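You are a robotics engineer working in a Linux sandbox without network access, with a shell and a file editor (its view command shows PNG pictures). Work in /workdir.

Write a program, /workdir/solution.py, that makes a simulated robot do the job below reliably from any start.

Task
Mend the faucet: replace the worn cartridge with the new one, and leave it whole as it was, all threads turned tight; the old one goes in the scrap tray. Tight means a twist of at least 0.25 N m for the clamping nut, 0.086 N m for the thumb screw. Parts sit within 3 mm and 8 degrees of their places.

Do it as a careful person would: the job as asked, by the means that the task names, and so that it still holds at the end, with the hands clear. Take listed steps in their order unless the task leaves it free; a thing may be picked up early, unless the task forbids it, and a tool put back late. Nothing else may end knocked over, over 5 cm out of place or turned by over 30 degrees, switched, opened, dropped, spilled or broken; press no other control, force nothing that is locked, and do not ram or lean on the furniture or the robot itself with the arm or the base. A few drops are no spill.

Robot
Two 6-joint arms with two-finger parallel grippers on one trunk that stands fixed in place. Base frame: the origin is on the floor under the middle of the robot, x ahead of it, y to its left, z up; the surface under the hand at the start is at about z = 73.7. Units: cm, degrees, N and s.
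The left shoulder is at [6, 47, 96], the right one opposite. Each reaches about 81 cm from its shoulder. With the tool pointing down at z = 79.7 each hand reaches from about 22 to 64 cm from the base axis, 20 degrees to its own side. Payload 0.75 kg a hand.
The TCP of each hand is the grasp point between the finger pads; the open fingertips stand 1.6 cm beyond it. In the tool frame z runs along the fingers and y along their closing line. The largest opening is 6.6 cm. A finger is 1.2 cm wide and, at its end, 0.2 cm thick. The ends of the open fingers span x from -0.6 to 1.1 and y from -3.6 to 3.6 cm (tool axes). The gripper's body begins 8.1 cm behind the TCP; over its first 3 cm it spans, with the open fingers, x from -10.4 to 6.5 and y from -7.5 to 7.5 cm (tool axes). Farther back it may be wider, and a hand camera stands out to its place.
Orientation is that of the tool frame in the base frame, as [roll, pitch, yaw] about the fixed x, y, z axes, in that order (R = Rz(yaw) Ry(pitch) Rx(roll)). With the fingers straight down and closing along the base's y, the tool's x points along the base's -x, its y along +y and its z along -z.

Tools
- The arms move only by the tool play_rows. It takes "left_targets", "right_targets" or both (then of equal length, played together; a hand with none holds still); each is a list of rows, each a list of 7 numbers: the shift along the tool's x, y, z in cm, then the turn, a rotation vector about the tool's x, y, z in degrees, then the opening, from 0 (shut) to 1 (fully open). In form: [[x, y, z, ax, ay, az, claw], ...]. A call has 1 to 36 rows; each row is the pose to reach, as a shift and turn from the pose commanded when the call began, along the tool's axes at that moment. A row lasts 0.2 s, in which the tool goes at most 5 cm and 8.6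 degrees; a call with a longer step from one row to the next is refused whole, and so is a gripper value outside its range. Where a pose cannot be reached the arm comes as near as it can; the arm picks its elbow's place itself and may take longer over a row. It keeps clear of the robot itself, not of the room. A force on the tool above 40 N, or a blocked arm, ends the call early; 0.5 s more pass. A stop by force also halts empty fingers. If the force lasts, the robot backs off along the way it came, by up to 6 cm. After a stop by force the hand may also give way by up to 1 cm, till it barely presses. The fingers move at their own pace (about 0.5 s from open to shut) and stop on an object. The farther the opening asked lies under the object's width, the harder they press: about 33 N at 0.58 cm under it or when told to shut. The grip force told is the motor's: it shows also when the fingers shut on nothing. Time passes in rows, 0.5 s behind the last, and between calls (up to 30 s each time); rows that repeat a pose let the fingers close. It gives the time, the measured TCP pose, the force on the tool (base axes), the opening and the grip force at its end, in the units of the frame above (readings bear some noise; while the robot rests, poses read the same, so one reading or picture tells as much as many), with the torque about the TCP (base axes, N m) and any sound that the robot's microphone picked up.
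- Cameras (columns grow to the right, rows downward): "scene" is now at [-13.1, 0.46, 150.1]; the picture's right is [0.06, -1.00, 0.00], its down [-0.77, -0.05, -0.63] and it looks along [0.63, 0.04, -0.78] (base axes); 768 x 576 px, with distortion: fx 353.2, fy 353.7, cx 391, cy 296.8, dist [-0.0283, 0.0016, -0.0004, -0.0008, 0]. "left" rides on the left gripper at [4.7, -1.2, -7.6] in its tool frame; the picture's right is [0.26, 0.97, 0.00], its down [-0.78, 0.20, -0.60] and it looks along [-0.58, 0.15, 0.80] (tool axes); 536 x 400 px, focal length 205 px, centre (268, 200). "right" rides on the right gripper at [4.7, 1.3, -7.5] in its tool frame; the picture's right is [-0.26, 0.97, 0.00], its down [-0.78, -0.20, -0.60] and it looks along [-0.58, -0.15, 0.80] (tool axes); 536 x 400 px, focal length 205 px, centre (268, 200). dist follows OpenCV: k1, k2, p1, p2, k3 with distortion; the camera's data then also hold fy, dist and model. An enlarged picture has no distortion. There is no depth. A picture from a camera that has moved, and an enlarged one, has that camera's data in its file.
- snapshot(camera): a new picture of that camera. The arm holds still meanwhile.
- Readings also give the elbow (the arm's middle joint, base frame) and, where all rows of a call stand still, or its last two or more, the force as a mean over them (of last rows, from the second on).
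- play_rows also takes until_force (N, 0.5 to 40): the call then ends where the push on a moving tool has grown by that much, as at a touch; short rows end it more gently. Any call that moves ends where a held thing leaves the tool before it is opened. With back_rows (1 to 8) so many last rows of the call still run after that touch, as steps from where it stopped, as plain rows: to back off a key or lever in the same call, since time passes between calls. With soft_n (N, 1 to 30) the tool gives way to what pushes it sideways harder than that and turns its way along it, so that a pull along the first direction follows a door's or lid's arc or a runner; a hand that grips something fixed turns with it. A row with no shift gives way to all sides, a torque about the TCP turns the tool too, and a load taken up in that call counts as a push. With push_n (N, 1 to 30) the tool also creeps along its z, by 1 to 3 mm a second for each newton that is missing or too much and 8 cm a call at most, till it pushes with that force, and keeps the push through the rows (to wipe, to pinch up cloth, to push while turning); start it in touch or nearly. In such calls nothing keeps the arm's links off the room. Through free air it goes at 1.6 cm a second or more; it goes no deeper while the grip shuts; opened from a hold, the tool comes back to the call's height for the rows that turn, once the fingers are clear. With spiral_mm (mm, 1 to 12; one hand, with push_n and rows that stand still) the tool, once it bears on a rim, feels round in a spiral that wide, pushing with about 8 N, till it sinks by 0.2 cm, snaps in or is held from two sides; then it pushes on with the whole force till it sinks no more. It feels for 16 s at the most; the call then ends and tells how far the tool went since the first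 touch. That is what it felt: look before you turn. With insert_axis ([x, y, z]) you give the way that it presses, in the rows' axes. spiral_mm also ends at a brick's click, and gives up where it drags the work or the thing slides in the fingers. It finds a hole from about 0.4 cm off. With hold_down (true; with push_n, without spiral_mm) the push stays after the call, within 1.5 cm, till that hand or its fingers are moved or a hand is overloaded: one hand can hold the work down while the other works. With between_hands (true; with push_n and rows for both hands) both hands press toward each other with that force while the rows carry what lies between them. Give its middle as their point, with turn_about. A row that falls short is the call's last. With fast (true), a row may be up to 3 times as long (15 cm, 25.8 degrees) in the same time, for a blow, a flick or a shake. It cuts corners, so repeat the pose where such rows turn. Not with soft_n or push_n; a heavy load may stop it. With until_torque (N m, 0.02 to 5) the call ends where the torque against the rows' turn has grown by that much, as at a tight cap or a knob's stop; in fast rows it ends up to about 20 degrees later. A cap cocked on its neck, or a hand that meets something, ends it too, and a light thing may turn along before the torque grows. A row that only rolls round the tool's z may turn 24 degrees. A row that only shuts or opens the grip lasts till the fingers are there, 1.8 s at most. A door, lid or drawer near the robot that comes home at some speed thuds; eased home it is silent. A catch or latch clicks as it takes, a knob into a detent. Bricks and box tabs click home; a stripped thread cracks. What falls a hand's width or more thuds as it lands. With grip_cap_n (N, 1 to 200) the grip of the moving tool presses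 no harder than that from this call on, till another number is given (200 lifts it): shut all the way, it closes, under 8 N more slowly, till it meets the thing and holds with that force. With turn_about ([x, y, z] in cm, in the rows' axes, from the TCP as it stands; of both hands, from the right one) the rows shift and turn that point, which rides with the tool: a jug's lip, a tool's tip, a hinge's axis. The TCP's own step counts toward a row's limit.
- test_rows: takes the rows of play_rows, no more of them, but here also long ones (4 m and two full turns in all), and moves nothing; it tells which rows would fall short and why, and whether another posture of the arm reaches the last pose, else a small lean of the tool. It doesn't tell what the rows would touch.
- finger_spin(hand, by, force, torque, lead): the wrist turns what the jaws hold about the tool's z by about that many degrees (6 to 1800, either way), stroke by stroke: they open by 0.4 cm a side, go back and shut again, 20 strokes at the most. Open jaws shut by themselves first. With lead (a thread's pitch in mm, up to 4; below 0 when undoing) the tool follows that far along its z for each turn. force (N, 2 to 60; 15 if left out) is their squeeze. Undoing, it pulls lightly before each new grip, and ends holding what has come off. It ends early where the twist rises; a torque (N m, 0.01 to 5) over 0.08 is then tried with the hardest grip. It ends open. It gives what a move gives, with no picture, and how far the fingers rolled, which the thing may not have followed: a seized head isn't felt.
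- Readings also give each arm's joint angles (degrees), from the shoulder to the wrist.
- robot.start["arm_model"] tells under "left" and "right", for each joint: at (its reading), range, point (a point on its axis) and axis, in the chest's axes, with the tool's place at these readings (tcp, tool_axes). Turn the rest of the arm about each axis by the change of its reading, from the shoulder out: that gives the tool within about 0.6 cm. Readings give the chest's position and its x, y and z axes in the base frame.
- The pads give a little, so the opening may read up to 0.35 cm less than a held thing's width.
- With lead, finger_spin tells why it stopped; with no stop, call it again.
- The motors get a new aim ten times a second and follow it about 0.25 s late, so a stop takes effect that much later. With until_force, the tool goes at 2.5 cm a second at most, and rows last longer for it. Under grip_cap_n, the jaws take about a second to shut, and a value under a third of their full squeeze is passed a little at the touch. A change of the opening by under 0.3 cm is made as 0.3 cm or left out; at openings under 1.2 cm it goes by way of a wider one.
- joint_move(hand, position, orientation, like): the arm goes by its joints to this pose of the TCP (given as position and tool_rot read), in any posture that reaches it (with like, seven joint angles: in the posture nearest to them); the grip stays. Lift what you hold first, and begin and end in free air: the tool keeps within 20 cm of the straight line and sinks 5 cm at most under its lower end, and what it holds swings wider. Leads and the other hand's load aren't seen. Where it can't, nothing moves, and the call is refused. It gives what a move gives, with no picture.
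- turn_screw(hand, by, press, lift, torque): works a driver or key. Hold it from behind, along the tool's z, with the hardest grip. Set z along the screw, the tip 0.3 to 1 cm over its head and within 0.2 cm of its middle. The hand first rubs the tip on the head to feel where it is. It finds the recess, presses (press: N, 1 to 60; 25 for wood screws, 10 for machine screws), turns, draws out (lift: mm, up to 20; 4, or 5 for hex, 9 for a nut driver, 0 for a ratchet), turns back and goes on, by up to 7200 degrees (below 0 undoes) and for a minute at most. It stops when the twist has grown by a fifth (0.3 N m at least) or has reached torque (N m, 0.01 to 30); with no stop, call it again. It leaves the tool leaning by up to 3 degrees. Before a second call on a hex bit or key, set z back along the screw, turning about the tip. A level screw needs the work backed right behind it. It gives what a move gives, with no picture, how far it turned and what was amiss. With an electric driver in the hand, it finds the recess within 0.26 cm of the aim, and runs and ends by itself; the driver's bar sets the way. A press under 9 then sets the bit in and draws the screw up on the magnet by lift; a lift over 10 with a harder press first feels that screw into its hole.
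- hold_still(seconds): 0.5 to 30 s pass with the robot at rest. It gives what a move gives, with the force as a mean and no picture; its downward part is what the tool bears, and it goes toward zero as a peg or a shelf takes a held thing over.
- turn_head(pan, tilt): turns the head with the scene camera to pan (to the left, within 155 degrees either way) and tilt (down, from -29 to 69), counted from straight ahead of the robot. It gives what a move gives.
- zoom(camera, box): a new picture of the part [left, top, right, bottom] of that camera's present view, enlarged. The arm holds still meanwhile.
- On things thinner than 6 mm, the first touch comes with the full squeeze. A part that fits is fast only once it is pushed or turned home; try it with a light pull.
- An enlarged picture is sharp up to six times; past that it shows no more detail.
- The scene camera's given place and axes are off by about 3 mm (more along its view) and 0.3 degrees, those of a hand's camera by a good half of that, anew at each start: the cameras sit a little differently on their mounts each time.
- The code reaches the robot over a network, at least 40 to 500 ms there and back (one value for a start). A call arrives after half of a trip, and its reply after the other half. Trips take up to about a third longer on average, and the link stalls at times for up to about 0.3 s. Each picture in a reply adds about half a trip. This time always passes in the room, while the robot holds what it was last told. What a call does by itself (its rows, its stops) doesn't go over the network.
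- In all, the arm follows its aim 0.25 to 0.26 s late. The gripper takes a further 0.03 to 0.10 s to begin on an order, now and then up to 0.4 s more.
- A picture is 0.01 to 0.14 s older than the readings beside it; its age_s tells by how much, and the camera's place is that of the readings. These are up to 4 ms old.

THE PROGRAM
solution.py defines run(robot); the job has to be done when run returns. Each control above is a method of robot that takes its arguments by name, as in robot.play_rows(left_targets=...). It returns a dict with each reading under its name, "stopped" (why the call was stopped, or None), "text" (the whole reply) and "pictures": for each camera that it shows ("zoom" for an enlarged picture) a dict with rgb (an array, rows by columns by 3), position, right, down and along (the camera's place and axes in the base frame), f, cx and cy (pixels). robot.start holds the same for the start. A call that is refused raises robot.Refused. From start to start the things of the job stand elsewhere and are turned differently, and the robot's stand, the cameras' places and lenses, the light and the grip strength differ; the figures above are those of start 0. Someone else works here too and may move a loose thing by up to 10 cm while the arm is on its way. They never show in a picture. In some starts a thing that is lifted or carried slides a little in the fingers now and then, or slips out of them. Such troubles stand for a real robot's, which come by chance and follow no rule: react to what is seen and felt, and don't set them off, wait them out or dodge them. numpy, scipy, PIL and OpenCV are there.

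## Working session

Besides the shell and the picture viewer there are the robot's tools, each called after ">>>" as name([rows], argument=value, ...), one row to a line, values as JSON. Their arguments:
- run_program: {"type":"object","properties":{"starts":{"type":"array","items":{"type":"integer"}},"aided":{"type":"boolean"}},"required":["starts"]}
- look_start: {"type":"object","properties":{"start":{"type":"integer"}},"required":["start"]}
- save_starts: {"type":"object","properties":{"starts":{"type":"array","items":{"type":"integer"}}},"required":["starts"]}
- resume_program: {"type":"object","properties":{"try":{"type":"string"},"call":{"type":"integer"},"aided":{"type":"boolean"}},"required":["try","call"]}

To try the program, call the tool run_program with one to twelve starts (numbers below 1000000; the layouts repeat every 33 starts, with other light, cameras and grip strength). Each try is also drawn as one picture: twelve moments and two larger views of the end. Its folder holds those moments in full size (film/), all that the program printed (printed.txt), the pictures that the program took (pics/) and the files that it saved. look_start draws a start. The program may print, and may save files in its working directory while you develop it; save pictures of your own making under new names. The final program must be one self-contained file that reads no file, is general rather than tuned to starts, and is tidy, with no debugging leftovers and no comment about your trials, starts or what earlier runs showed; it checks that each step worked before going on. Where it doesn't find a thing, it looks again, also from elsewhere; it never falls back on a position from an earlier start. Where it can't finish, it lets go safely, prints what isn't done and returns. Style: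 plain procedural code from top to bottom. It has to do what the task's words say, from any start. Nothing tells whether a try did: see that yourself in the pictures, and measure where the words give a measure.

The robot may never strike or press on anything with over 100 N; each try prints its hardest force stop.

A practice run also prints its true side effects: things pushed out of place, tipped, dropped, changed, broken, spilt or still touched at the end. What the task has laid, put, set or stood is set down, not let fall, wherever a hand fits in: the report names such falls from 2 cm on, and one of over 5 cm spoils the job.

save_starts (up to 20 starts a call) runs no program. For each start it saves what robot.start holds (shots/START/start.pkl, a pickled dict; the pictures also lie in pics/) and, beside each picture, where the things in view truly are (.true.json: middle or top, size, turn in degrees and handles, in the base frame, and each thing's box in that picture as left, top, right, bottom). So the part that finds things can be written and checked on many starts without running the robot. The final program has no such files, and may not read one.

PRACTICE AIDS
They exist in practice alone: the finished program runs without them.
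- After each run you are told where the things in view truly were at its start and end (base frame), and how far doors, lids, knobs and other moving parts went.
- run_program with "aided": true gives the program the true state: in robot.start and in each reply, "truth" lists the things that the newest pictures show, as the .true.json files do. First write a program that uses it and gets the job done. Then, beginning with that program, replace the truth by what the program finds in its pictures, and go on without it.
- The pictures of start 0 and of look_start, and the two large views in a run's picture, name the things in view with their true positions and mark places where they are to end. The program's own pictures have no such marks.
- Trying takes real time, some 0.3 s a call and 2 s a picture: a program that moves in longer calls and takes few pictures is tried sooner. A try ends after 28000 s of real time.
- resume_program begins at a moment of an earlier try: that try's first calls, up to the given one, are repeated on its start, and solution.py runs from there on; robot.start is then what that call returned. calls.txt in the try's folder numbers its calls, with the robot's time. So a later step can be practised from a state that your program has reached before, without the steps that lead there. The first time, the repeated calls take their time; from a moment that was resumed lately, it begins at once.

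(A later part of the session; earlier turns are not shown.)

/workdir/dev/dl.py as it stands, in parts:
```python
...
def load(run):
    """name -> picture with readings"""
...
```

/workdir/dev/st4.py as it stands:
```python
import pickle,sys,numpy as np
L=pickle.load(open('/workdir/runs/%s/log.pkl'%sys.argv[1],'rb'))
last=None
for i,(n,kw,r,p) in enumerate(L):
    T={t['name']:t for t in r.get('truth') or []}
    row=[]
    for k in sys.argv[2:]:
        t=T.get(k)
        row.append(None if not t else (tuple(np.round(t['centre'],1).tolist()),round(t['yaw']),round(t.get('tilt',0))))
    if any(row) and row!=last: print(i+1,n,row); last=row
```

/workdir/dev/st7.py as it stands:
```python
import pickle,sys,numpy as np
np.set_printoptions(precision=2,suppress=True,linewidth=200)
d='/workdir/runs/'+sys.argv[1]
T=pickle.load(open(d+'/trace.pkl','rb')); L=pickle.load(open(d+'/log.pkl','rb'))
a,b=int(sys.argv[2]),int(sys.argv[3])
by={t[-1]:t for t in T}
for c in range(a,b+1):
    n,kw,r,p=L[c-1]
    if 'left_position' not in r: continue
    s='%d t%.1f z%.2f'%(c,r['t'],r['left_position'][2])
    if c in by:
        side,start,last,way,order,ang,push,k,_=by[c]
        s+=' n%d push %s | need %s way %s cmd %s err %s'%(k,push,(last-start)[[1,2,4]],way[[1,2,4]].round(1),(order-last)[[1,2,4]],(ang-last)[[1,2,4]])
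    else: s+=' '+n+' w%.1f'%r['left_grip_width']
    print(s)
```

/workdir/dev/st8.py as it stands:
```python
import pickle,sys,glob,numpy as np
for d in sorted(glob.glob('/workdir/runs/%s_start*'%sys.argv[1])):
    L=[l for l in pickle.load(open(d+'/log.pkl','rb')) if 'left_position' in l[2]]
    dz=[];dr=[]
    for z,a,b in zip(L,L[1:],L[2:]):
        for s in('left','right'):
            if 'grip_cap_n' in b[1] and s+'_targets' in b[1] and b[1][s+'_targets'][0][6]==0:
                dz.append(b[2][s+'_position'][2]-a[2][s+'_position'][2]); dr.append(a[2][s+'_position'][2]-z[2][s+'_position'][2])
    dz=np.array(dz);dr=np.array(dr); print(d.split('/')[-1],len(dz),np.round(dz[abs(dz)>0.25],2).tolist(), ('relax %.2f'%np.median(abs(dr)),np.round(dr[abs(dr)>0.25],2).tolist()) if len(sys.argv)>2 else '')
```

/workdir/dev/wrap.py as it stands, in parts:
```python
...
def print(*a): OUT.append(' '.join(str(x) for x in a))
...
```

>>> run_program(starts=[333,48,58,349,2101,2004], aided=true)

```text
start 333: the program ran to its end; ended at 698 s after 394 calls; force stops 1, the hardest at 40 N; side effects: none; picture: runs/075_start333/film.png
truly, at the start (base frame, cm): new cartridge middle [42.6, 13.7, 76.8], turned -21.0 degrees; faucet lever middle [58.1, 4.1, 92.2], turned -137.0 degrees; dome shroud middle [60.4, 1.6, 88.6], turned -137.0 degrees; thumb screw middle [60.4, 1.6, 93.2], turned -137.0 degrees; scrap top [35.5, -18.6, 73.9], turned -47.0 degrees; scrap tray middle [35.5, -18.6, 74.9], turned -47.0 degrees
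truly, at the end (base frame, cm): new cartridge middle [42.6, 13.7, 76.8], turned -21.0 degrees; faucet lever middle [58.2, 4.1, 92.2], turned -137.0 degrees; dome shroud middle [60.4, 1.6, 88.6], turned -137.0 degrees; thumb screw middle [60.4, 1.6, 93.2], turned 41.0 degrees; scrap top [35.5, -18.6, 73.9], turned -47.0 degrees; dehumidifier switch middle [20.6, -45.2, 72.7], turned to -0.0 degrees (shut 0.0, open 50.0)
truly, parts that move: dehumidifier switch turns from 0 (shut) to 50 (open) degrees: -0 at the start, -0 to -0 on the way, -0 at the end
[37] MISHAP the fingers didn't get hold of the screw
[54] MISHAP the fingers didn't get hold of the screw
[79] MISHAP the fingers didn't get hold of the screw
[97] MISHAP the fingers didn't get hold of the screw
[112] MISHAP the fingers didn't get hold of the screw
[136] MISHAP the fingers didn't get hold of the screw
[200] MISHAP the fingers didn't get hold of the screw
[217] MISHAP the fingers didn't get hold of the screw
[235] MISHAP the fingers didn't get hold of the screw
[248] MISHAP the fingers didn't get hold of the screw
[263] MISHAP the fingers didn't get hold of the screw
[280] MISHAP the fingers didn't get hold of the screw
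[293] MISHAP the fingers didn't get hold of the screw
[306] MISHAP the fingers didn't get hold of the screw
[334] MISHAP the fingers didn't get hold of the screw
[350] MISHAP something holds the hand up
[367] MISHAP the fingers didn't get hold of the screw
[389] MISHAP the fingers didn't get hold of the screw
STUCK too many tries failed
calls 394 pictures 83 real 480 s

start 48: the program ran to its end; ended at 1588 s after 975 calls; force stops 0; side effects: none; picture: runs/075_start48/film.png
truly, at the start (base frame, cm): new cartridge middle [48.9, -7.7, 78.0], turned -68.0 degrees; faucet lever middle [52.4, 8.0, 93.4], turned -121.0 degrees; dome shroud middle [55.3, 6.3, 89.8], turned -121.0 degrees; thumb screw middle [55.3, 6.3, 94.4], turned -121.0 degrees; scrap top [36.3, -15.3, 75.1], turned 27.0 degrees; scrap tray middle [36.3, -15.3, 76.1], turned 27.0 degrees; leaflet middle [61.0, -24.6, 88.0], turned -134.0 degrees
truly, at the end (base frame, cm): faucet lever middle [52.4, 8.0, 93.4], turned -123.0 degrees; dome shroud middle [55.3, 6.3, 89.8], turned -120.0 degrees; thumb screw middle [55.3, 6.3, 94.4], turned -52.0 degrees; worn cartridge middle [36.3, -15.2, 78.4], turned -149.0 degrees; scrap top [36.3, -15.3, 75.1], turned 27.0 degrees; dehumidifier switch middle [30.4, -49.9, 73.9], turned to -0.0 degrees (shut 0.0, open 50.0)
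truly, parts that move: dehumidifier switch turns from 0 (shut) to 50 (open) degrees: -0 at the start, -0 to -0 on the way, -0 at the end; humidity dial turns from 0 (shut) to 180 (open) degrees: 0 at the start, 0 to 0 on the way, 0 at the end
[128] MISHAP the fingers didn't get hold of the screw
calls 975 pictures 89 real 1383 s

start 58: the program ran to its end; ended at 1785 s after 1061 calls; force stops 0; side effects: none; picture: runs/075_start58/film.png
truly, at the start (base frame, cm): new cartridge middle [36.9, 4.7, 76.9], turned -169.0 degrees; faucet lever middle [51.9, 0.2, 92.4], turned -136.0 degrees; dome shroud middle [54.2, -2.2, 88.8], turned -136.0 degrees; thumb screw middle [54.2, -2.2, 93.4], turned -136.0 degrees; scrap top [29.9, -23.0, 74.0], turned -46.0 degrees; scrap tray middle [29.9, -23.0, 75.0], turned -46.0 degrees; leaflet middle [56.2, -33.9, 86.9], turned -135.0 degrees
truly, at the end (base frame, cm): new cartridge middle [54.2, -2.2, 89.5], turned -137.0 degrees; faucet lever middle [51.9, 0.3, 92.4], turned -137.0 degrees; dome shroud middle [54.3, -2.1, 88.9], turned -143.0 degrees; thumb screw middle [54.2, -2.2, 93.4], turned -33.0 degrees; worn cartridge middle [29.4, -23.1, 77.4], turned -61.0 degrees; scrap top [29.9, -23.0, 74.0], turned -46.0 degrees; leaflet middle [56.2, -33.9, 86.9], turned -135.0 degrees; scrap tray middle [29.9, -23.0, 75.0], turned -46.0 degrees
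truly, parts that move: dehumidifier switch turns from 0 (shut) to 50 (open) degrees: -0 at the start, -0 to -0 on the way, -0 at the end
[920] MISHAP the screw slipped out of the fingers
[987] MISHAP the screw slipped out of the fingers
calls 1061 pictures 89 real 1602 s

start 349: the program ran to its end; ended at 1404 s after 738 calls; force stops 0; side effects: none; picture: runs/075_start349/film.png
truly, at the start (base frame, cm): new cartridge middle [37.9, -11.1, 77.4], turned -177.0 degrees; faucet lever middle [40.5, 5.0, 92.9], turned -85.0 degrees; dome shroud middle [43.9, 5.3, 89.3], turned -85.0 degrees; thumb screw middle [43.9, 5.3, 93.9], turned -85.0 degrees; scrap top [44.8, -26.7, 74.5], turned 5.0 degrees; drilled block middle [27.1, 23.9, 75.2], turned -85.0 degrees; scrap tray middle [44.8, -26.7, 75.5], turned 5.0 degrees
truly, at the end (base frame, cm): faucet lever middle [40.5, 5.0, 92.9], turned -83.0 degrees; dome shroud middle [43.9, 5.3, 89.3], turned -81.0 degrees; thumb screw middle [43.9, 5.3, 93.9], turned 123.0 degrees; worn cartridge middle [45.1, -26.6, 77.8], turned -180.0 degrees; scrap top [44.8, -26.7, 74.5], turned 5.0 degrees; drilled block middle [27.1, 23.9, 75.2], turned -85.0 degrees; scrap tray middle [44.8, -26.7, 75.5], turned 5.0 degrees
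truly, parts that move: dehumidifier switch turns from 0 (shut) to 50 (open) degrees: -0 at the start, -0 to -0 on the way, -0 at the end
calls 738 pictures 89 real 1257 s

start 2101: the program ran to its end; ended at 914 s after 603 calls; force stops 0; side effects: none; picture: runs/075_start2101/film.png
truly, at the start (base frame, cm): new cartridge middle [34.9, -2.5, 76.5], turned 93.0 degrees; faucet lever middle [31.7, 19.7, 91.9], turned -86.0 degrees; dome shroud middle [35.1, 20.0, 88.4], turned -86.0 degrees; thumb screw middle [35.1, 20.0, 92.9], turned -86.0 degrees; scrap top [35.5, -12.1, 73.6], turned 4.0 degrees; dehumidifier switch middle [47.0, -40.3, 72.4], turned to -0.0 degrees (shut 0.0, open 50.0); humidity dial middle [49.3, -63.2, 72.2], turned to 0.0 degrees (shut 0.0, open 180.0)
truly, at the end (base frame, cm): faucet lever middle [31.7, 19.7, 91.9], turned -87.0 degrees; dome shroud middle [35.1, 20.0, 88.4], turned -82.0 degrees; thumb screw middle [35.1, 20.0, 92.9], turned 175.0 degrees; worn cartridge middle [36.0, -12.0, 76.9], turned -135.0 degrees; scrap top [35.5, -12.1, 73.6], turned 4.0 degrees; drilled block middle [18.6, 38.8, 74.3], turned -86.0 degrees; dehumidifier switch middle [47.0, -40.3, 72.4], turned to -0.0 degrees (shut 0.0, open 50.0)
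truly, parts that move: dehumidifier switch turns from 0 (shut) to 50 (open) degrees: -0 at the start, -0 to -0 on the way, -0 at the end; humidity dial turns from 0 (shut) to 180 (open) degrees: 0 at the start, 0 to 0 on the way, 0 at the end
calls 603 pictures 79 real 836 s

start 2004: the program ran to its end; ended at 1163 s after 634 calls; force stops 0; side effects: none; picture: runs/075_start2004/film.png
truly, at the start (base frame, cm): new cartridge middle [38.5, -0.8, 77.2], turned 149.0 degrees; faucet lever middle [41.4, 15.4, 92.7], turned -82.0 degrees; dome shroud middle [44.7, 15.9, 89.1], turned -82.0 degrees; thumb screw middle [44.7, 15.9, 93.6], turned -82.0 degrees; scrap top [47.1, -16.1, 74.3], turned 8.0 degrees; drilled block middle [27.1, 33.6, 75.0], turned -82.0 degrees; scrap tray middle [47.1, -16.1, 75.3], turned 8.0 degrees
truly, at the end (base frame, cm): faucet lever middle [41.4, 15.4, 92.7], turned -83.0 degrees; dome shroud middle [44.7, 15.9, 89.1], turned -76.0 degrees; thumb screw middle [44.7, 15.9, 93.6], turned 125.0 degrees; worn cartridge middle [47.7, -16.0, 77.6], turned -75.0 degrees; scrap top [47.1, -16.1, 74.3], turned 8.0 degrees; drilled block middle [27.1, 33.6, 75.0], turned -82.0 degrees
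truly, parts that move: dehumidifier switch turns from 0 (shut) to 50 (open) degrees: -0 at the start, -0 to -0 on the way, -0 at the end
calls 634 pictures 87 real 1010 s
```

```bash
cd /workdir && python3 dev/st8.py 075 r; grep "grasp screw\|strokes screw\|MISHAP\|settle\|stopped" runs/075_start333/dev.txt | sed 's/z \[.*yaw/yaw/; s/F \[.*w /w /' | cut -c1-90 | head -70; python3 dev/st4.py 075_start58 'dome shroud' | tail -8; grep -n "heard" runs/075_start58/dev.txt | cut -c1-150
```

```text
075_start2004 41 [] ('relax 0.01', [])
075_start2101 40 [] ('relax 0.00', [])
075_start333 23 [0.68, 0.33, 0.41, 0.59, 0.47, 0.64, 0.35, 0.58, 0.43, 0.91, 0.48, 0.75, 0.64, 0.63, 0.3, 0.45, 0.35] ('relax 0.07', [])
075_start349 45 [] ('relax 0.05', [-0.35, -0.26, 0.48, 0.34])
075_start48 74 [] ('relax 0.05', [0.39, 0.26, -0.27])
075_start58 78 [-0.27, 0.28, -0.36, 0.26, -0.26, -0.26, 0.49, 0.27, 0.29] ('relax 0.04', [-0.39, -0.31, -0.28, 0.35])
strokes screw 50 -17 33
   settle 2 [-0.06 -0.04 -0.82]
   settle 6 [ 0.01  0.16 -0.38]
[36] grasp screw t 60.9 [60.35  2.3  96.89] yaw -64.8 w 0.0 23.1
[37] MISHAP the fingers didn't get hold of the screw
strokes screw 58 -27 43
   settle 2 [0.06 0.03 0.65]
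[53] grasp screw t 92.2 [60.48  2.39 96.69] yaw -74.9 w 0.0 26.0
[54] MISHAP the fingers didn't get hold of the screw
strokes screw 58 -27 43
[68] grasp screw t 121.2 [60.49  2.58 95.75] yaw -75.0 w 1.63 32.9
[78] grasp screw t 136.0 [60.85  3.   96.47] yaw -74.5 w 0.0 22.3
[79] MISHAP the fingers didn't get hold of the screw
strokes screw 58 -27 43
[96] grasp screw t 168.7 [60.31  2.29 96.71] yaw -75.4 w 0.0 23.5
[97] MISHAP the fingers didn't get hold of the screw
strokes screw 58 -27 43
[111] grasp screw t 197.9 [60.73  2.99 96.52] yaw -74.5 w 0.0 26.0
[112] MISHAP the fingers didn't get hold of the screw
strokes screw 58 -27 43
   settle 2 [-0.03  0.03  0.65]
   settle 6 [-0.09 -0.13  0.  ]
[135] grasp screw t 236.9 [60.25  2.3  96.75] yaw -75.5 w 0.0 23.7
[136] MISHAP the fingers didn't get hold of the screw
strokes screw 58 -27 43
   settle 6 [0.11 0.08 0.08]
[157] grasp screw t 274.3 [60.41  2.44 95.98] yaw -74.6 w 1.63 32.9
   settle 2 [-0.29  0.05 -0.42]
   settle 3 [-0.02 -0.05  0.87]
   settle 6 [ 0.05 -0.17  0.47]
[171] grasp screw t 293.6 [60.39  2.49 95.76] yaw -74.0 w 1.63 33.2
[181] grasp screw t 308.5 [60.46  2.38 95.71] yaw -74.2 w 1.63 33.7
[189] grasp screw t 321.6 [60.47  2.48 95.78] yaw -74.7 w 1.63 33.1
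   [198] play_rows stopped in row 1 (left hand): the force on the tool passed its limit at
[199] grasp screw t 336.3 [60.68  3.07 96.79] yaw -73.5 w 0.0 23.5
[200] MISHAP the fingers didn't get hold of the screw
strokes screw 58 -27 43
[216] grasp screw t 367.6 [60.28  2.36 96.87] yaw -75.5 w 0.0 23.0
[217] MISHAP the fingers didn't get hold of the screw
strokes screw 58 -27 43
   settle 2 [-0.26  0.09 -0.62]
[234] grasp screw t 400.0 [60.21  2.18 96.86] yaw -75.6 w 0.0 22.5
[235] MISHAP the fingers didn't get hold of the screw
strokes screw 58 -27 43
[247] grasp screw t 426.6 [60.39  2.42 97.19] yaw -76.4 w 0.0 23.3
[248] MISHAP the fingers didn't get hold of the screw
strokes screw 58 -27 43
[262] grasp screw t 455.9 [60.6   2.43 96.74] yaw -75.5 w 0.0 25.9
[263] MISHAP the fingers didn't get hold of the screw
strokes screw 58 -27 43
   [278] play_rows stopped in row 2 (left hand): the held thing left the tool; the command
[279] grasp screw t 487.3 [60.68  2.47 96.81] yaw -75.6 w 0.0 26.0
[280] MISHAP the fingers didn't get hold of the screw
strokes screw 58 -27 43
[292] grasp screw t 514.5 [60.31  2.31 96.88] yaw -75.5 w 0.0 25.9
[293] MISHAP the fingers didn't get hold of the screw
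strokes screw 58 -27 43
[305] grasp screw t 541.3 [60.44  2.36 96.88] yaw -75.0 w 0.0 24.9
[306] MISHAP the fingers didn't get hold of the screw
strokes screw 58 -27 43
   settle 6 [ 0.03 -0.02  0.52]
[325] grasp screw t 575.9 [60.49  2.71 95.53] yaw -75.0 w 1.67 32.6
[333] grasp screw t 588.5 [60.28  2.19 96.62] yaw -75.7 w 0.0 22.3
[334] MISHAP the fingers didn't get hold of the screw
strokes screw 58 -27 43
   settle 2 [ 0.26 -0.14  0.84]
   settle 3 [ 0.31 -0.08  1.09]
[350] MISHAP something holds the hand up
strokes screw 58 -27 43
[366] grasp screw t 649.4 [60.37  2.44 96.74] yaw -74.5 w 0.0 26.2
664 play_rows [((54.2, -2.2, 89.3), -136, 1)]
665 play_rows [((54.2, -2.2, 88.9), -136, 1)]
666 play_rows [((54.3, -2.1, 88.9), -136, 0)]
667 play_rows [((54.2, -2.2, 88.9), -136, 0)]
669 play_rows [((54.2, -2.2, 88.9), -137, 0)]
670 play_rows [((54.2, -2.2, 88.9), -144, 0)]
671 play_rows [((54.2, -2.2, 89.1), -144, 0)]
672 play_rows [((54.3, -2.1, 88.9), -143, 0)]
91:   [225] play_rows  ['heard: pop']
```

```bash
cd /workdir && python3 dev/st7.py 075_start333 24 37; python3 dev/st7.py 075_start333 46 53;  python3 dev/st7.py 075_start333 64 78; python3 dev/st7.py 075_start333 88 96
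```

```text
24 t46.5 z96.24 n2 push None | need [-2.89  3.73 -0.66] way [-1.  1. -1.] cmd [-1.7  -0.05 -0.15] err [ 0.99 -0.37  0.26]
25 t47.8 z96.42 n2 push None | need [-0.99  0.37 -0.26] way [-1.  1. -1.] cmd [-2.3   0.17 -0.3 ] err [ 0.8  -0.34  0.45]
26 t48.9 z97.12 n1 push None | need [-0.8   0.34 -0.45] way [-1.  1. -1.] cmd [-2.78  0.38 -0.57] err [ 0.22 -0.27  0.35]
27 t50.5 z95.37 n3 push None | need [-0.23  4.33 -3.76] way [-1.  1. -1.] cmd [-2.8   0.54 -0.79] err [-0.37  0.31  0.  ]
28 t51.6 z95.11 n1 push None | need [ 0.37 -0.31 -0.  ] way [ 1. -1. -0.] cmd [-0.3  -0.85 -0.4 ] err [ 0.37 -0.46  0.09]
29 t52.7 z95.10 n1 push None | need [-0.37  0.46 -0.09] way [-1.  1. -1.] cmd [-2.58  0.36 -0.79] err [ 0.01 -0.   -0.13]
30 t53.8 z94.98 n1 push None | need [-0.01  0.    0.13] way [-0.1  0.   1. ] cmd [-1.67 -0.1   0.01] err [0.01 0.18 0.54]
31 t55.0 z95.54 n1 push None | need [-0.01 -0.18 -0.54] way [-0.1 -1.  -1. ] cmd [-1.7  -0.57 -0.71] err [-0.12 -0.31 -0.03]
32 t56.1 z94.84 n1 push None | need [0.12 0.31 0.03] way [1.  1.  0.3] cmd [-0.52  0.36 -0.44] err [-0.09  0.69 -0.26]
33 t57.2 z94.79 n1 push None | need [ 0.09 -0.69  0.26] way [ 1. -1.  1.] cmd [-0.47 -0.39 -0.31] err [-0.02  0.6  -0.2 ]
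34 t58.3 z95.11 n1 push None | need [ 0.02 -0.6   0.2 ] way [ 0.3 -1.   1. ] cmd [-1.2  -0.75 -0.2 ] err [-0.01  0.07 -0.03]
35 t59.4 z95.16 n1 push 0 | need [ 0. -0.  0.] way [ 0. -0.  0.] cmd [-1.52 -0.42 -0.44] err [-0.04 -0.02 -0.02]
36 t60.9 z95.84 play_rows w0.0
37 t62.3 z95.90 play_rows w3.2
46 t83.8 z97.10 play_rows w4.4
47 t85.0 z96.92 n1 push None | need [ 0.37 -1.2   0.42] way [ 1. -1.  1.] cmd [-0.33 -0.79 -0.18] err [ 0.17  0.33 -0.3 ]
48 t86.1 z98.00 n1 push None | need [-0.17 -0.33  0.3 ] way [-1. -1.  1.] cmd [-2.58 -0.99 -0.  ] err [-0.42 -0.14 -0.06]
49 t87.2 z96.98 n1 push None | need [0.42 0.14 0.06] way [1.  1.  0.8] cmd [-0.43 -0.46  0.01] err [ 0.39 -0.25  0.19]
50 t88.5 z95.36 n2 push None | need [-0.14  3.81 -2.65] way [-1.  1. -1.] cmd [-2.33 -0.31 -0.24] err [ 0.27 -0.75  0.44]
51 t89.6 z95.48 n1 push None | need [-0.27  0.75 -0.44] way [-1.  1. -1.] cmd [-2.5   0.14 -0.5 ] err [ 0.18 -0.65  0.29]
52 t90.8 z95.57 n1 push 0 | need [ 0. -0.  0.] way [ 0. -0.  0.] cmd [-1.63 -0.19 -0.32] err [-0.22  0.26  0.02]
53 t92.2 z95.90 play_rows w0.0
64 t115.9 z97.39 n1 push None | need [-0.56  1.07 -0.17] way [-1.  1. -1.] cmd [-2.61  0.14 -0.6 ] err [ 0.08 -0.01 -0.32]
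65 t117.5 z95.55 n3 push None | need [ 0.2   3.52 -2.12] way [ 1.  1. -1.] cmd [-0.66  0.15 -0.41] err [ 0.14 -0.37 -0.04]
66 t118.6 z95.26 n1 push None | need [-0.14  0.37  0.04] way [-1.   1.   0.6] cmd [-2.65  0.36 -0.06] err [ 0.17 -0.15  0.22]
67 t119.7 z95.06 n1 push 0 | need [ 0. -0.  0.] way [ 0. -0.  0.] cmd [-1.75 -0.23 -0.17] err [-0.06  0.56 -0.33]
68 t121.2 z95.05 play_rows w1.6
69 t123.9 z94.37 n9 push 0 | need [-0.98  1.47 -1.44] way [ 1. -1.  1.] cmd [-0.75 -0.91  0.03] err [ 0.34 -0.05  0.11]
70 t125.1 z94.35 n1 push 0 | need [-0.  0.  0.] way [-0.  0.  0.] cmd [-1.75 -0.23 -0.17] err [ 0.06 -0.29  0.22]
71 t126.4 z94.57 play_rows w3.3
72 t127.5 z95.80 n1 push None | need [-0.16 -1.02  0.79] way [-1. -1.  1.] cmd [-2.75 -0.91  0.03] err [-0.56 -0.01 -0.04]
73 t130.2 z96.07 n9 push None | need [ 0.92 -0.33  0.62] way [ 1. -1.  1.] cmd [-0.75 -0.9   0.06] err [-0.55  0.61 -0.37]
74 t131.3 z94.81 n1 push None | need [ 0.66  0.13 -0.17] way [ 1.  1. -1.] cmd [-0.42  0.46 -0.38] err [-0.19  1.2  -0.61]
75 t132.5 z95.46 n1 push None | need [ 0.19 -1.2   0.61] way [ 1. -1.  1.] cmd [-0.3  -1.27  0.28] err [ 0.3  -0.65  0.59]
76 t133.6 z95.26 n1 push None | need [-0.3   0.65 -0.59] way [-1.  1. -1.] cmd [-2.42 -0.27 -0.01] err [ 0.22 -0.18  0.26]
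77 t134.7 z95.36 n1 push 0 | need [ 0. -0.  0.] way [ 0. -0.  0.] cmd [-1.52 -0.52 -0.12] err [-0.1   0.06  0.01]
78 t136.0 z95.77 play_rows w0.0
88 t159.1 z97.29 play_rows w4.4
89 t160.2 z97.51 n1 push None | need [ 0.29 -0.76  0.48] way [ 1. -1.  1.] cmd [-0.48 -0.88 -0.07] err [ 0.24 -0.56  0.2 ]
90 t161.8 z95.61 n3 push None | need [ 0.03  4.09 -2.64] way [ 0.4  1.  -1. ] cmd [-1.22 -0.44  0.06] err [-0.16 -0.08  0.04]
91 t162.9 z95.66 n1 push None | need [ 0.16  0.08 -0.04] way [ 1.   1.  -0.5] cmd [-0.62 -0.39 -0.02] err [-0.1  -0.19  0.17]
92 t164.0 z95.05 n1 push None | need [ 0.1   0.19 -0.17] way [ 1.  1. -1.] cmd [-0.56 -0.28  0.04] err [-0.13  0.76 -0.26]
93 t165.1 z95.15 n1 push None | need [ 0.13 -0.76  0.26] way [ 1. -1.  1.] cmd [-0.48 -0.54 -0.19] err [ 0.26 -0.18  0.03]
94 t166.2 z95.36 n1 push None | need [-0.26  0.18 -0.03] way [-1.   1.  -0.4] cmd [-2.55 -0.73  0.07] err [ 0.22 -0.24  0.12]
95 t167.4 z95.41 n1 push 0 | need [ 0. -0.  0.] way [ 0. -0.  0.] cmd [-1.66 -0.51 -0.01] err [-0.03 -0.04  0.  ]
96 t168.7 z96.00 play_rows w0.0
```

```bash
cd /workdir && cat > dev/st9.py <<'E'
import pickle,sys,glob,re,numpy as np
from types import SimpleNamespace
for d in sorted(glob.glob('/workdir/runs/0[4-9]*_start*')):
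    if len(sys.argv)>2 and not any(d.split('/')[-1].startswith(a) for a in sys.argv[2:]): continue
    try: txt=open(d+'/dev.txt').read(); C=pickle.load(open(d+'/check.pkl','rb'))
    except Exception: continue
    m=re.findall(r'strokes screw (-?\d+)',txt)
    if not m or int(m[-1])<int(sys.argv[1]): continue
    L=pickle.load(open(d+'/log.pkl','rb'))
    base=0 if 'survey' in txt else min(C)
    job=pickle.loads(C[max(C)]); fz=job.faucet[2,3]
    dome=[t for l in L for t in l[2].get('truth') or [] if t['name']=='scrap'] 
    table=dome[0].get('top',dome[0].get('centre'))[2]-0.4
    out=[];lean=None
    for l in txt.split('\n'):
        k=re.match(r'strokes screw (-?\d+)',l)
        if k: lean=np.radians(int(k.group(1)))
        k=re.match(r'\[(\d+)\] grasp screw t \S+ \[([^\]]*)\].* w (\S+) ',l)
        if k and lean is not None:
            c=int(k.group(1))-base; z=float(k.group(2).split()[2]); w=float(k.group(3))
            if z<85: continue
            s=job.worker.side
            prev=[x for x in L[:c-1] if s+'_position' in x[2]][-1]
            dz=L[c-1][2][s+'_position'][2]-prev[2][s+'_position'][2]
            ts=[t for x in L[:c] for t in x[2].get('truth') or [] if t['name']=='thumb screw'][-1]['centre'][2]-table-0.05
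            nom=fz+ts+0.4+1.6*np.cos(lean)+abs(np.sin(lean))
            out.append((round(z-dz-nom,2),round(dz,2),w>1))
    ok=sorted(o[0] for o in out if o[2])
    print(d.split('/')[-1],m[-1],'ok n%d'%len(ok),np.percentile(ok,[0,10,50,90,100]).round(2) if ok else '', 'wedged',[o[:2] for o in out if o[2] and o[1]>0.25],'miss',sorted(float(o[0]) for o in out if not o[2]))
E
python3 dev/st9.py 0 046 053 061 069 07 | sed 's/np.float64//g'
```

```text
046_start32 0 ok n15 [-0.23 -0.19  0.    0.2   0.22] wedged [] miss []
046_start33 0 ok n15 [-0.17 -0.14  0.05  0.16  0.18] wedged [] miss []
046_start34 0 ok n17 [-0.16 -0.1  -0.04  0.01  0.12] wedged [] miss []
046_start37 0 ok n15 [-0.17 -0.07  0.03  0.1   0.12] wedged [] miss []
046_start38 0 ok n15 [-0.36 -0.26 -0.11  0.01  0.05] wedged [] miss []
046_start39 10 ok n12 [-0.69 -0.16 -0.05  0.07  0.09] wedged [] miss []
046_start4 25 ok n14 [-0.25 -0.22 -0.1   0.01  0.04] wedged [] miss []
046_start40 0 ok n7 [-0.03 -0.02  0.01  0.14  0.22] wedged [] miss []
046_start41 0 ok n15 [-0.15 -0.11  0.02  0.16  0.16] wedged [] miss []
046_start42 0 ok n8 [-0.12 -0.07 -0.04  0.06  0.1 ] wedged [] miss [-0.11, 0.06]
046_start48 38 ok n29 [-0.18 -0.09  0.    0.07  0.19] wedged [] miss []
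046_start58 44 ok n34 [-0.38 -0.15 -0.06  0.08  0.12] wedged [] miss []
053_start4 25 ok n27 [-0.25 -0.16 -0.05  0.04  0.1 ] wedged [] miss []
053_start43 10 ok n24 [-0.25 -0.11 -0.03  0.08  0.1 ] wedged [] miss []
053_start44 0 ok n8 [-0.16 -0.14 -0.03  0.15  0.31] wedged [] miss []
053_start45 0 ok n16 [-0.09 -0.06  0.02  0.16  0.35] wedged [] miss []
053_start46 0 ok n16 [-0.28 -0.2  -0.09  0.14  0.29] wedged [] miss []
053_start47 0 ok n16 [-0.16 -0.13  0.06  0.22  0.32] wedged [] miss []
053_start48 38 ok n30 [-0.18 -0.12 -0.04  0.12  0.22] wedged [] miss []
053_start49 0 ok n16 [-0.25 -0.16 -0.02  0.2   0.32] wedged [] miss []
053_start50 0 ok n16 [-0.17 -0.12 -0.02  0.08  0.44] wedged [] miss []
053_start51 0 ok n16 [-0.11 -0.08  0.06  0.12  0.32] wedged [] miss []
069_start333 58 ok n21 [-0.09 -0.06  0.03  0.13  0.23] wedged [] miss [-0.03]
070_start333 58 ok n19 [0.   0.01 0.08 0.19 0.2 ] wedged [] miss []
071_start2004 0 ok n16 [-0.15 -0.12 -0.02  0.13  0.3 ] wedged [] miss []
071_start2005 18 ok n25 [-0.13 -0.12 -0.02  0.09  0.2 ] wedged [((-0.06), 0.28)] miss []
071_start2011 0 ok n16 [-0.23 -0.16 -0.03  0.06  0.28] wedged [((-0.15), 0.3)] miss []
071_start2013 0 ok n16 [-0.13 -0.1   0.03  0.21  0.32] wedged [] miss []
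071_start2033 10 ok n16 [-0.2  -0.16  0.05  0.18  0.29] wedged [] miss []
071_start2051 0 ok n16 [-0.2  -0.13  0.    0.15  0.37] wedged [] miss []
071_start2063 0 ok n16 [-0.18 -0.08  0.13  0.2   0.37] wedged [] miss []
071_start2073 18 ok n26 [-0.14 -0.12 -0.02  0.12  0.2 ] wedged [] miss []
071_start2085 0 ok n16 [-0.17 -0.1   0.02  0.2   0.42] wedged [] miss []
071_start2101 0 ok n16 [-0.12 -0.08  0.03  0.22  0.43] wedged [] miss []
071_start2125 0 ok n16 [-0.13 -0.02  0.08  0.2   0.32] wedged [] miss []
071_start2127 0 ok n16 [-0.12 -0.06  0.06  0.15  0.48] wedged [] miss []
073_start349 10 ok n21 [-0.44 -0.22 -0.01  0.14  0.26] wedged [] miss []
074_start2073 18 ok n26 [-0.45 -0.15  0.    0.18  0.29] wedged [] miss []
074_start2085 0 ok n16 [-0.2  -0.15 -0.    0.24  0.28] wedged [((-0.2), 0.28)] miss []
074_start333 58 ok n14 [-0.62 -0.15  0.05  0.11  0.18] wedged [] miss [-0.01, 0.04, 0.05, 0.06, 0.07, 0.1, 0.13, 0.14, 0.17, 0.18, 0.18, 0.21, 0.22, 0.24, 0.44]
074_start349 10 ok n19 [-0.3  -0.23 -0.02  0.13  0.18] wedged [] miss []
074_start38 0 ok n16 [-0.28 -0.22 -0.03  0.12  0.31] wedged [] miss []
074_start47 0 ok n16 [-0.09 -0.06  0.08  0.24  0.37] wedged [((-0.09), 0.59)] miss []
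074_start48 32 ok n34 [-0.37 -0.19 -0.03  0.14  0.28] wedged [((0.01), 0.32)] miss [0.94]
074_start58 44 ok n35 [-0.35 -0.21 -0.06  0.15  0.26] wedged [] miss []
075_start2004 0 ok n16 [-0.19 -0.12  0.05  0.18  0.24] wedged [] miss []
075_start2101 0 ok n16 [-0.11 -0.04  0.06  0.21  0.28] wedged [] miss []
075_start333 58 ok n6 [-0.36 -0.36 -0.34 -0.24 -0.15] wedged [] miss [-0.04, -0.03, 0.02, 0.03, 0.03, 0.15, 0.16, 0.17, 0.19, 0.2, 0.2, 0.23, 0.27, 0.3, 0.34, 0.46, 0.76]
075_start349 10 ok n19 [-0.5  -0.23 -0.14  0.01  0.31] wedged [] miss []
075_start48 32 ok n33 [-0.44 -0.31 -0.02  0.23  0.33] wedged [] miss [0.61]
075_start58 44 ok n35 [-0.47 -0.32 -0.09  0.22  0.31] wedged [((0.02), 0.49), ((-0.18), 0.27), ((0.2), 0.29)] miss []
```

```bash
cd /workdir && sed -n 1,116p src/g_plan.py; grep -n "grip_on" src/*.py | cut -c1-150
```

```text
# ---------------------------------------------------------------- choosing grips and ways

ROUND = ("nut", "dome", "screw")
TIP = {"worn cartridge": 4.85, "new cartridge": 4.85, "nut": 0.55, "dome": 0.7, "lever": 0.45, "screw": 0.4}  # fingertips over the foot
WIDTH = {"worn cartridge": 0.98, "new cartridge": 0.98, "nut": 4.42, "dome": 5.05, "lever": 3.8, "screw": 1.74}
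LEANS = (0, 10, 18, 25, 32, 38, 44, 50, 58, 66)
WAISTS = {"worn cartridge": (2.5, 5.8), "new cartridge": (2.5, 5.8), "nut": (1.4,), "dome": (1.6,), "lever": (0.4, 1.2), "screw": (0.7, 1.15)}


def open_width(width):
    return min(width + (1.5 if width < 3.5 else 2.2), FULL_WIDTH)


def grip_on(name, yaw, lean, height=None):
    """The tool's pose in the part's frame, with the middle of the pads on the part's axis."""
    height = height or TIP[name] + 0.6 * np.cos(np.radians(lean)) + abs(np.sin(np.radians(lean)))
    return pointing_down(UP * height, yaw, lean) @ frame([0, 0, -1])


def width_in(name, grip):
    """How wide a part is between the pads: by its ends, by the cartridge's body, or as it is usually taken."""
    if abs(grip[2, 1]) > 0.7:
        return SHAPE[name][0]["corners"][:, 2].max()
    return 3.2 if "cartridge" in name and apply(grip, [0, 0, 1])[2] < 3.5 else WIDTH[name]


@lru_cache
def usual_grips(name):
    """Grips on a standing part, each with its drawback. The screw is to be laid on its side, and the lever's handle has to stay clear."""
    leans = (*LEANS, *np.negative(LEANS[1:6]))
    if name == "screw":
        return [(max(38 - lean, 0) / 4, grip_on(name, yaw, lean)) for lean in LEANS for yaw in range(0, 360, 20)]
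    if name != "lever":
        return [(3 * (lean < 0), grip_on(name, yaw, lean)) for lean in leans for yaw in range(0, 360, 20 if name in ROUND else 90)]
    grips = [(3 * (lean < 0) + 4 * (abs(yaw) > 40), grip_on(name, side + yaw, lean)) for lean in leans for side in (0, 180) for yaw in range(-44, 45, 11)]
    hand, points = hand_shape(open_width(WIDTH[name])), points_of(SHAPE[name], np.eye(4))
    return [(drawback, grip) for drawback, grip in grips if clearance(hand, grip, points[points[:, 0] < -4]) > 0.45]


def rescue_grips(name, source):
    """Grips from above on a fallen part, each with its drawback: the nearer to its top the hand is, the sooner it can be stood up."""
    waists = (0.25,) if name == "screw" and tilt_of(source) > 150 else WAISTS[name]
    grips = [grip_on(name, yaw, lean, height) for height in waists for lean in range(-175, 181, 5) for yaw in range(0, 360, 15)]
    if name in ("nut", "dome", "lever"):
        middle = SHAPE[name][0]["corners"][:, 2].max() / 2
        grips += [upright(UP * middle, yaw) @ frame([0, -1, 0], turn([-90, 0, 0]) @ turn([0, 0, roll])) for yaw in range(0, 360, 15) for roll in (0, 180)]
    points, result = points_of(SHAPE[name], source), []
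    for grip in [grip for grip in grips if tilt_of(source @ grip) > 115 and abs((source @ grip)[2, 1]) < 0.7]:
        tool, width = source @ grip, width_in(name, grip)
        if points_of(finger_shape(open_width(width)), tool)[:, 2].min() > points[:, 2].min() - 0.05 and clearance(finger_shape(width + 0.7), tool, points) > 0:
            result.append(((180 - tilt_of(grip)) / 5 + 12 * abs(tool[2, 1]) + 10 * abs(grip[2, 1]) + (width < 1), grip))
    return sorted(result, key=lambda item: item[0])


def seat_of(job, name):
    return raised(job.faucet, SEAT[name])


def place_on_faucet(job, name):
    return raised(seat_of(job, name), job.mounted[name])


def faucet_top(job):
    return points_of(faucet_shape(job.mounted), job.faucet)[:, 2].max()


def obstacles(job, but=None):
    return np.vstack([job.clutter] + [points_of(shape, pose) for shape, pose in known_things(job) if pose is not job.loose.get(but)])


def clearance(shape, pose, points):
    local = apply(inverse(pose), points).T
    return min((piece["planes"][:, :3] @ local + piece["planes"][:, 3:]).max(axis=0).min() for piece in shape if piece["planes"] is not None)


def strain(job, arm, hand, tool, points, rise):
    """How awkward it is to work at this pose and to rise from it; infinite where that can't be done."""
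    lowest = apply(tool, np.vstack([piece["corners"] for piece in hand[2:]]))[:, 2].min()
    if lowest < job.faucet[2, 3] + 0.5 or not reaches(arm, tool) or not reaches(arm, raised(tool, rise), 2):
        return np.inf
    room = min(clearance(hand, raised(tool, height), points) for height in (0, rise / 2, rise))
    if room < 0.1:
        return np.inf
    angles, cramp = angles_for(arm, tool), (32 / max(spread(arm, tool), 23)) ** 6
    return (angles[5] / 110) ** 4 + (angles[3] / 45) ** 2 + (180 - tilt_of(tool)) / 20 + 1 / (room + 0.3) + 20 / angles[2] + cramp


def rise_from(job, name, pose):
    """How far the hand rises straight up from a part's place: clear of what lies under it where it sits on the faucet."""
    if length((pose - job.faucet)[:2, 3]) > 1:
        return 6.0
    return {"nut": 6.7, "dome": 7.0}.get(name, 3.2)


def easiest(job, arm, name, grip, poses, points):
    """Of these poses of a part, the one that is the easiest with this grip, as (strain, pose)."""
    hand = hand_shape(open_width(width_in(name, grip)))
    choices = [(strain(job, arm, hand, pose @ grip, points, rise_from(job, name, pose)), pose) for pose in poses]
    return min([(np.inf, None)] + choices, key=lambda item: item[0])


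def plan_grip(job, arms, name, source, targets=None):
    """The arm and grip that take a part the most easily from source, and on to one of the targets if any are given."""
    points, best = obstacles(job, name), (np.inf, None)
    for drawback, grip in rescue_grips(name, source) if tilt_of(source) > 30 else usual_grips(name):
        least = drawback + (180 - tilt_of(source @ grip) + (180 - tilt_of(grip) if targets else 0)) / 20
        for arm in arms if least < best[0] else ():
            total = drawback + easiest(job, arm, name, grip, [source], points)[0]
            if targets and total < best[0]:
                total += easiest(job, arm, name, grip, targets, points)[0]
            best = min(best, (total, (arm, grip)), key=lambda item: item[0])
    return best[1]


src/g_plan.py:16:def grip_on(name, yaw, lean, height=None):
src/g_plan.py:34:        return [(max(38 - lean, 0) / 4, grip_on(name, yaw, lean)) for lean in LEANS for yaw in range(0, 360, 20)]
src/g_plan.py:36:        return [(3 * (lean < 0), grip_on(name, yaw, lean)) for lean in leans for yaw in range(0, 360, 20 if name in ROUND else 90)]
src/g_plan.py:37:    grips = [(3 * (lean < 0) + 4 * (abs(yaw) > 40), grip_on(name, side + yaw, lean)) for lean in leans for side in (0, 180) for yaw i
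src/g_plan.py:45:    grips = [grip_on(name, yaw, lean, height) for height in waists for lean in range(-175, 181, 5) for yaw in range(0, 360, 15)]
src/g_plan.py:125:            while abs(ends[end] - middle) < 90 and easiest(job, arm, name, grip_on(name, ends[end] + way, lean), [place], points)[0]
src/h_steps.py:130:    follow(arm, [place @ grip_on(name, yaw, lean) for yaw in np.linspace(first, last, count + 1)[1:]], push)
src/h_steps.py:139:    settle(arm, place @ grip_on(name, yaw, lean), 0.15)
src/h_steps.py:155:    reach_mounted(job, arm, name, grip_on(name, low, lean))
src/h_steps.py:167:    move(arm, over_faucet(job, name, grip_on(name, high, lean)), 1.0)
src/h_steps.py:334:    reach_mounted(job, arm, name, grip_on(name, high, lean))
```

```bash
cd /workdir && awk '/checkpoint [0-9]+ install dome/,/checkpoint [0-9]+ install lever/' runs/075_start58/dev.txt | tail -22 | cut -c1-170; for d in runs/07[1-5]_start*; do [ -f $d/dev.txt ] && echo -n "$(basename $d):$(grep -c 'heard: snap' $d/dev.txt) "; done; echo; grep -h "heard" runs/07[1-5]_start*/dev.txt | sed 's/.*\[.heard/heard/' | sort | uniq -c
```

```text
[649] grasp dome t 1118.3 [ 46.32 -20.16  76.71] z [ 27.18 -13.63] yaw -26.5 F [-4.18, -4.46, 2.02] T [0.25, -0.16, 0.2] w 5.02 33.0
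   hold dome 0.87 [0.99 0.04 2.5 ] change [-0.02  0.05  0.03] [-0.42 -1.06 -0.02]
     true dome shroud [46.2, -21.0, 77.7] 164.0 1 [75.9, 79.5]
   hold dome 0.68 [0.97 0.06 2.51] change [-0.02  0.01  0.01] [-0.16 -0.46  0.1 ]
   settle 2 [-0.17 -0.25 -0.39]
   settle 6 [ 0.03 -0.09 -0.33]
      down 0 0 [ 0.08 -0.    2.55] [11.3, 11.1, 1.8] [54.2, -2.2, 91.3]
      down 0 0 [0.03 0.03 1.76] [0.9, 1.2, 4.2] [54.2, -2.1, 90.6]
      down 0 0 [ 0.06 -0.01  1.05] [3.5, 3.3, 4.8] [54.2, -2.2, 89.8]
      down 0 0 [0.1  0.01 0.47] [3.4, 3.1, 4.8] [54.2, -2.2, 89.3]
      down 0 0 [0.12 0.04 0.13] [-11.1, -11.3, 3.9] [54.2, -2.2, 88.9]
   insert dome 0 0.13
     true dome shroud [54.2, -2.2, 88.9] -136.0 1 [87.1, 90.7]
      down 5 0 [0.2  0.12 0.09] [14.8, 15.0, 2.8] [54.3, -2.1, 88.9]
      down 5 4 [0.14 0.06 0.11] [4.6, 5.4, 3.9] [54.2, -2.2, 88.9]
      down 5 8 [0.1  0.04 0.11] [12.0, 11.9, 8.7] [54.2, -2.2, 88.9]
      down 5 12 [ 0.04 -0.04  0.01] [17.1, 16.1, 12.8] [54.2, -2.2, 88.9]
      down 5 16 [-0.39 -0.34 -1.34] [20.3, 18.6, 8.3] [54.2, -2.2, 88.9]
     true dome shroud [54.3, -2.1, 88.9] -143.0 0 [87.2, 90.7]
   seat dome 0.83 [-0.01  0.03  0.23] [ 0.43 -0.56  0.  ] [0.72 0.82 0.82 0.82 0.34 0.33 0.33 0.28 0.28 0.25 0.2  0.17 0.17 0.14 0.17 0.16]
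     true dome shroud [54.3, -2.1, 88.9] -143.0 0 [87.2, 90.7]
== checkpoint 678 install lever
071_start2004:1 071_start2005:1 071_start2011:1 071_start2013:1 071_start2033:0 071_start2051:1 071_start2063:1 071_start2073:1 071_start2085:1 071_start2101:1 071_start2125:1 071_start2127:1 073_start349:1 074_start2073:1 074_start2085:1 074_start333:0 074_start349:1 074_start38:1 074_start47:1 074_start48:1 074_start58:1 075_start2004:1 075_start2101:1 075_start333:0 075_start349:1 075_start48:1 075_start58:0 
     25 heard: pop']
     23 heard: snap']
      1 heard: thud']
```

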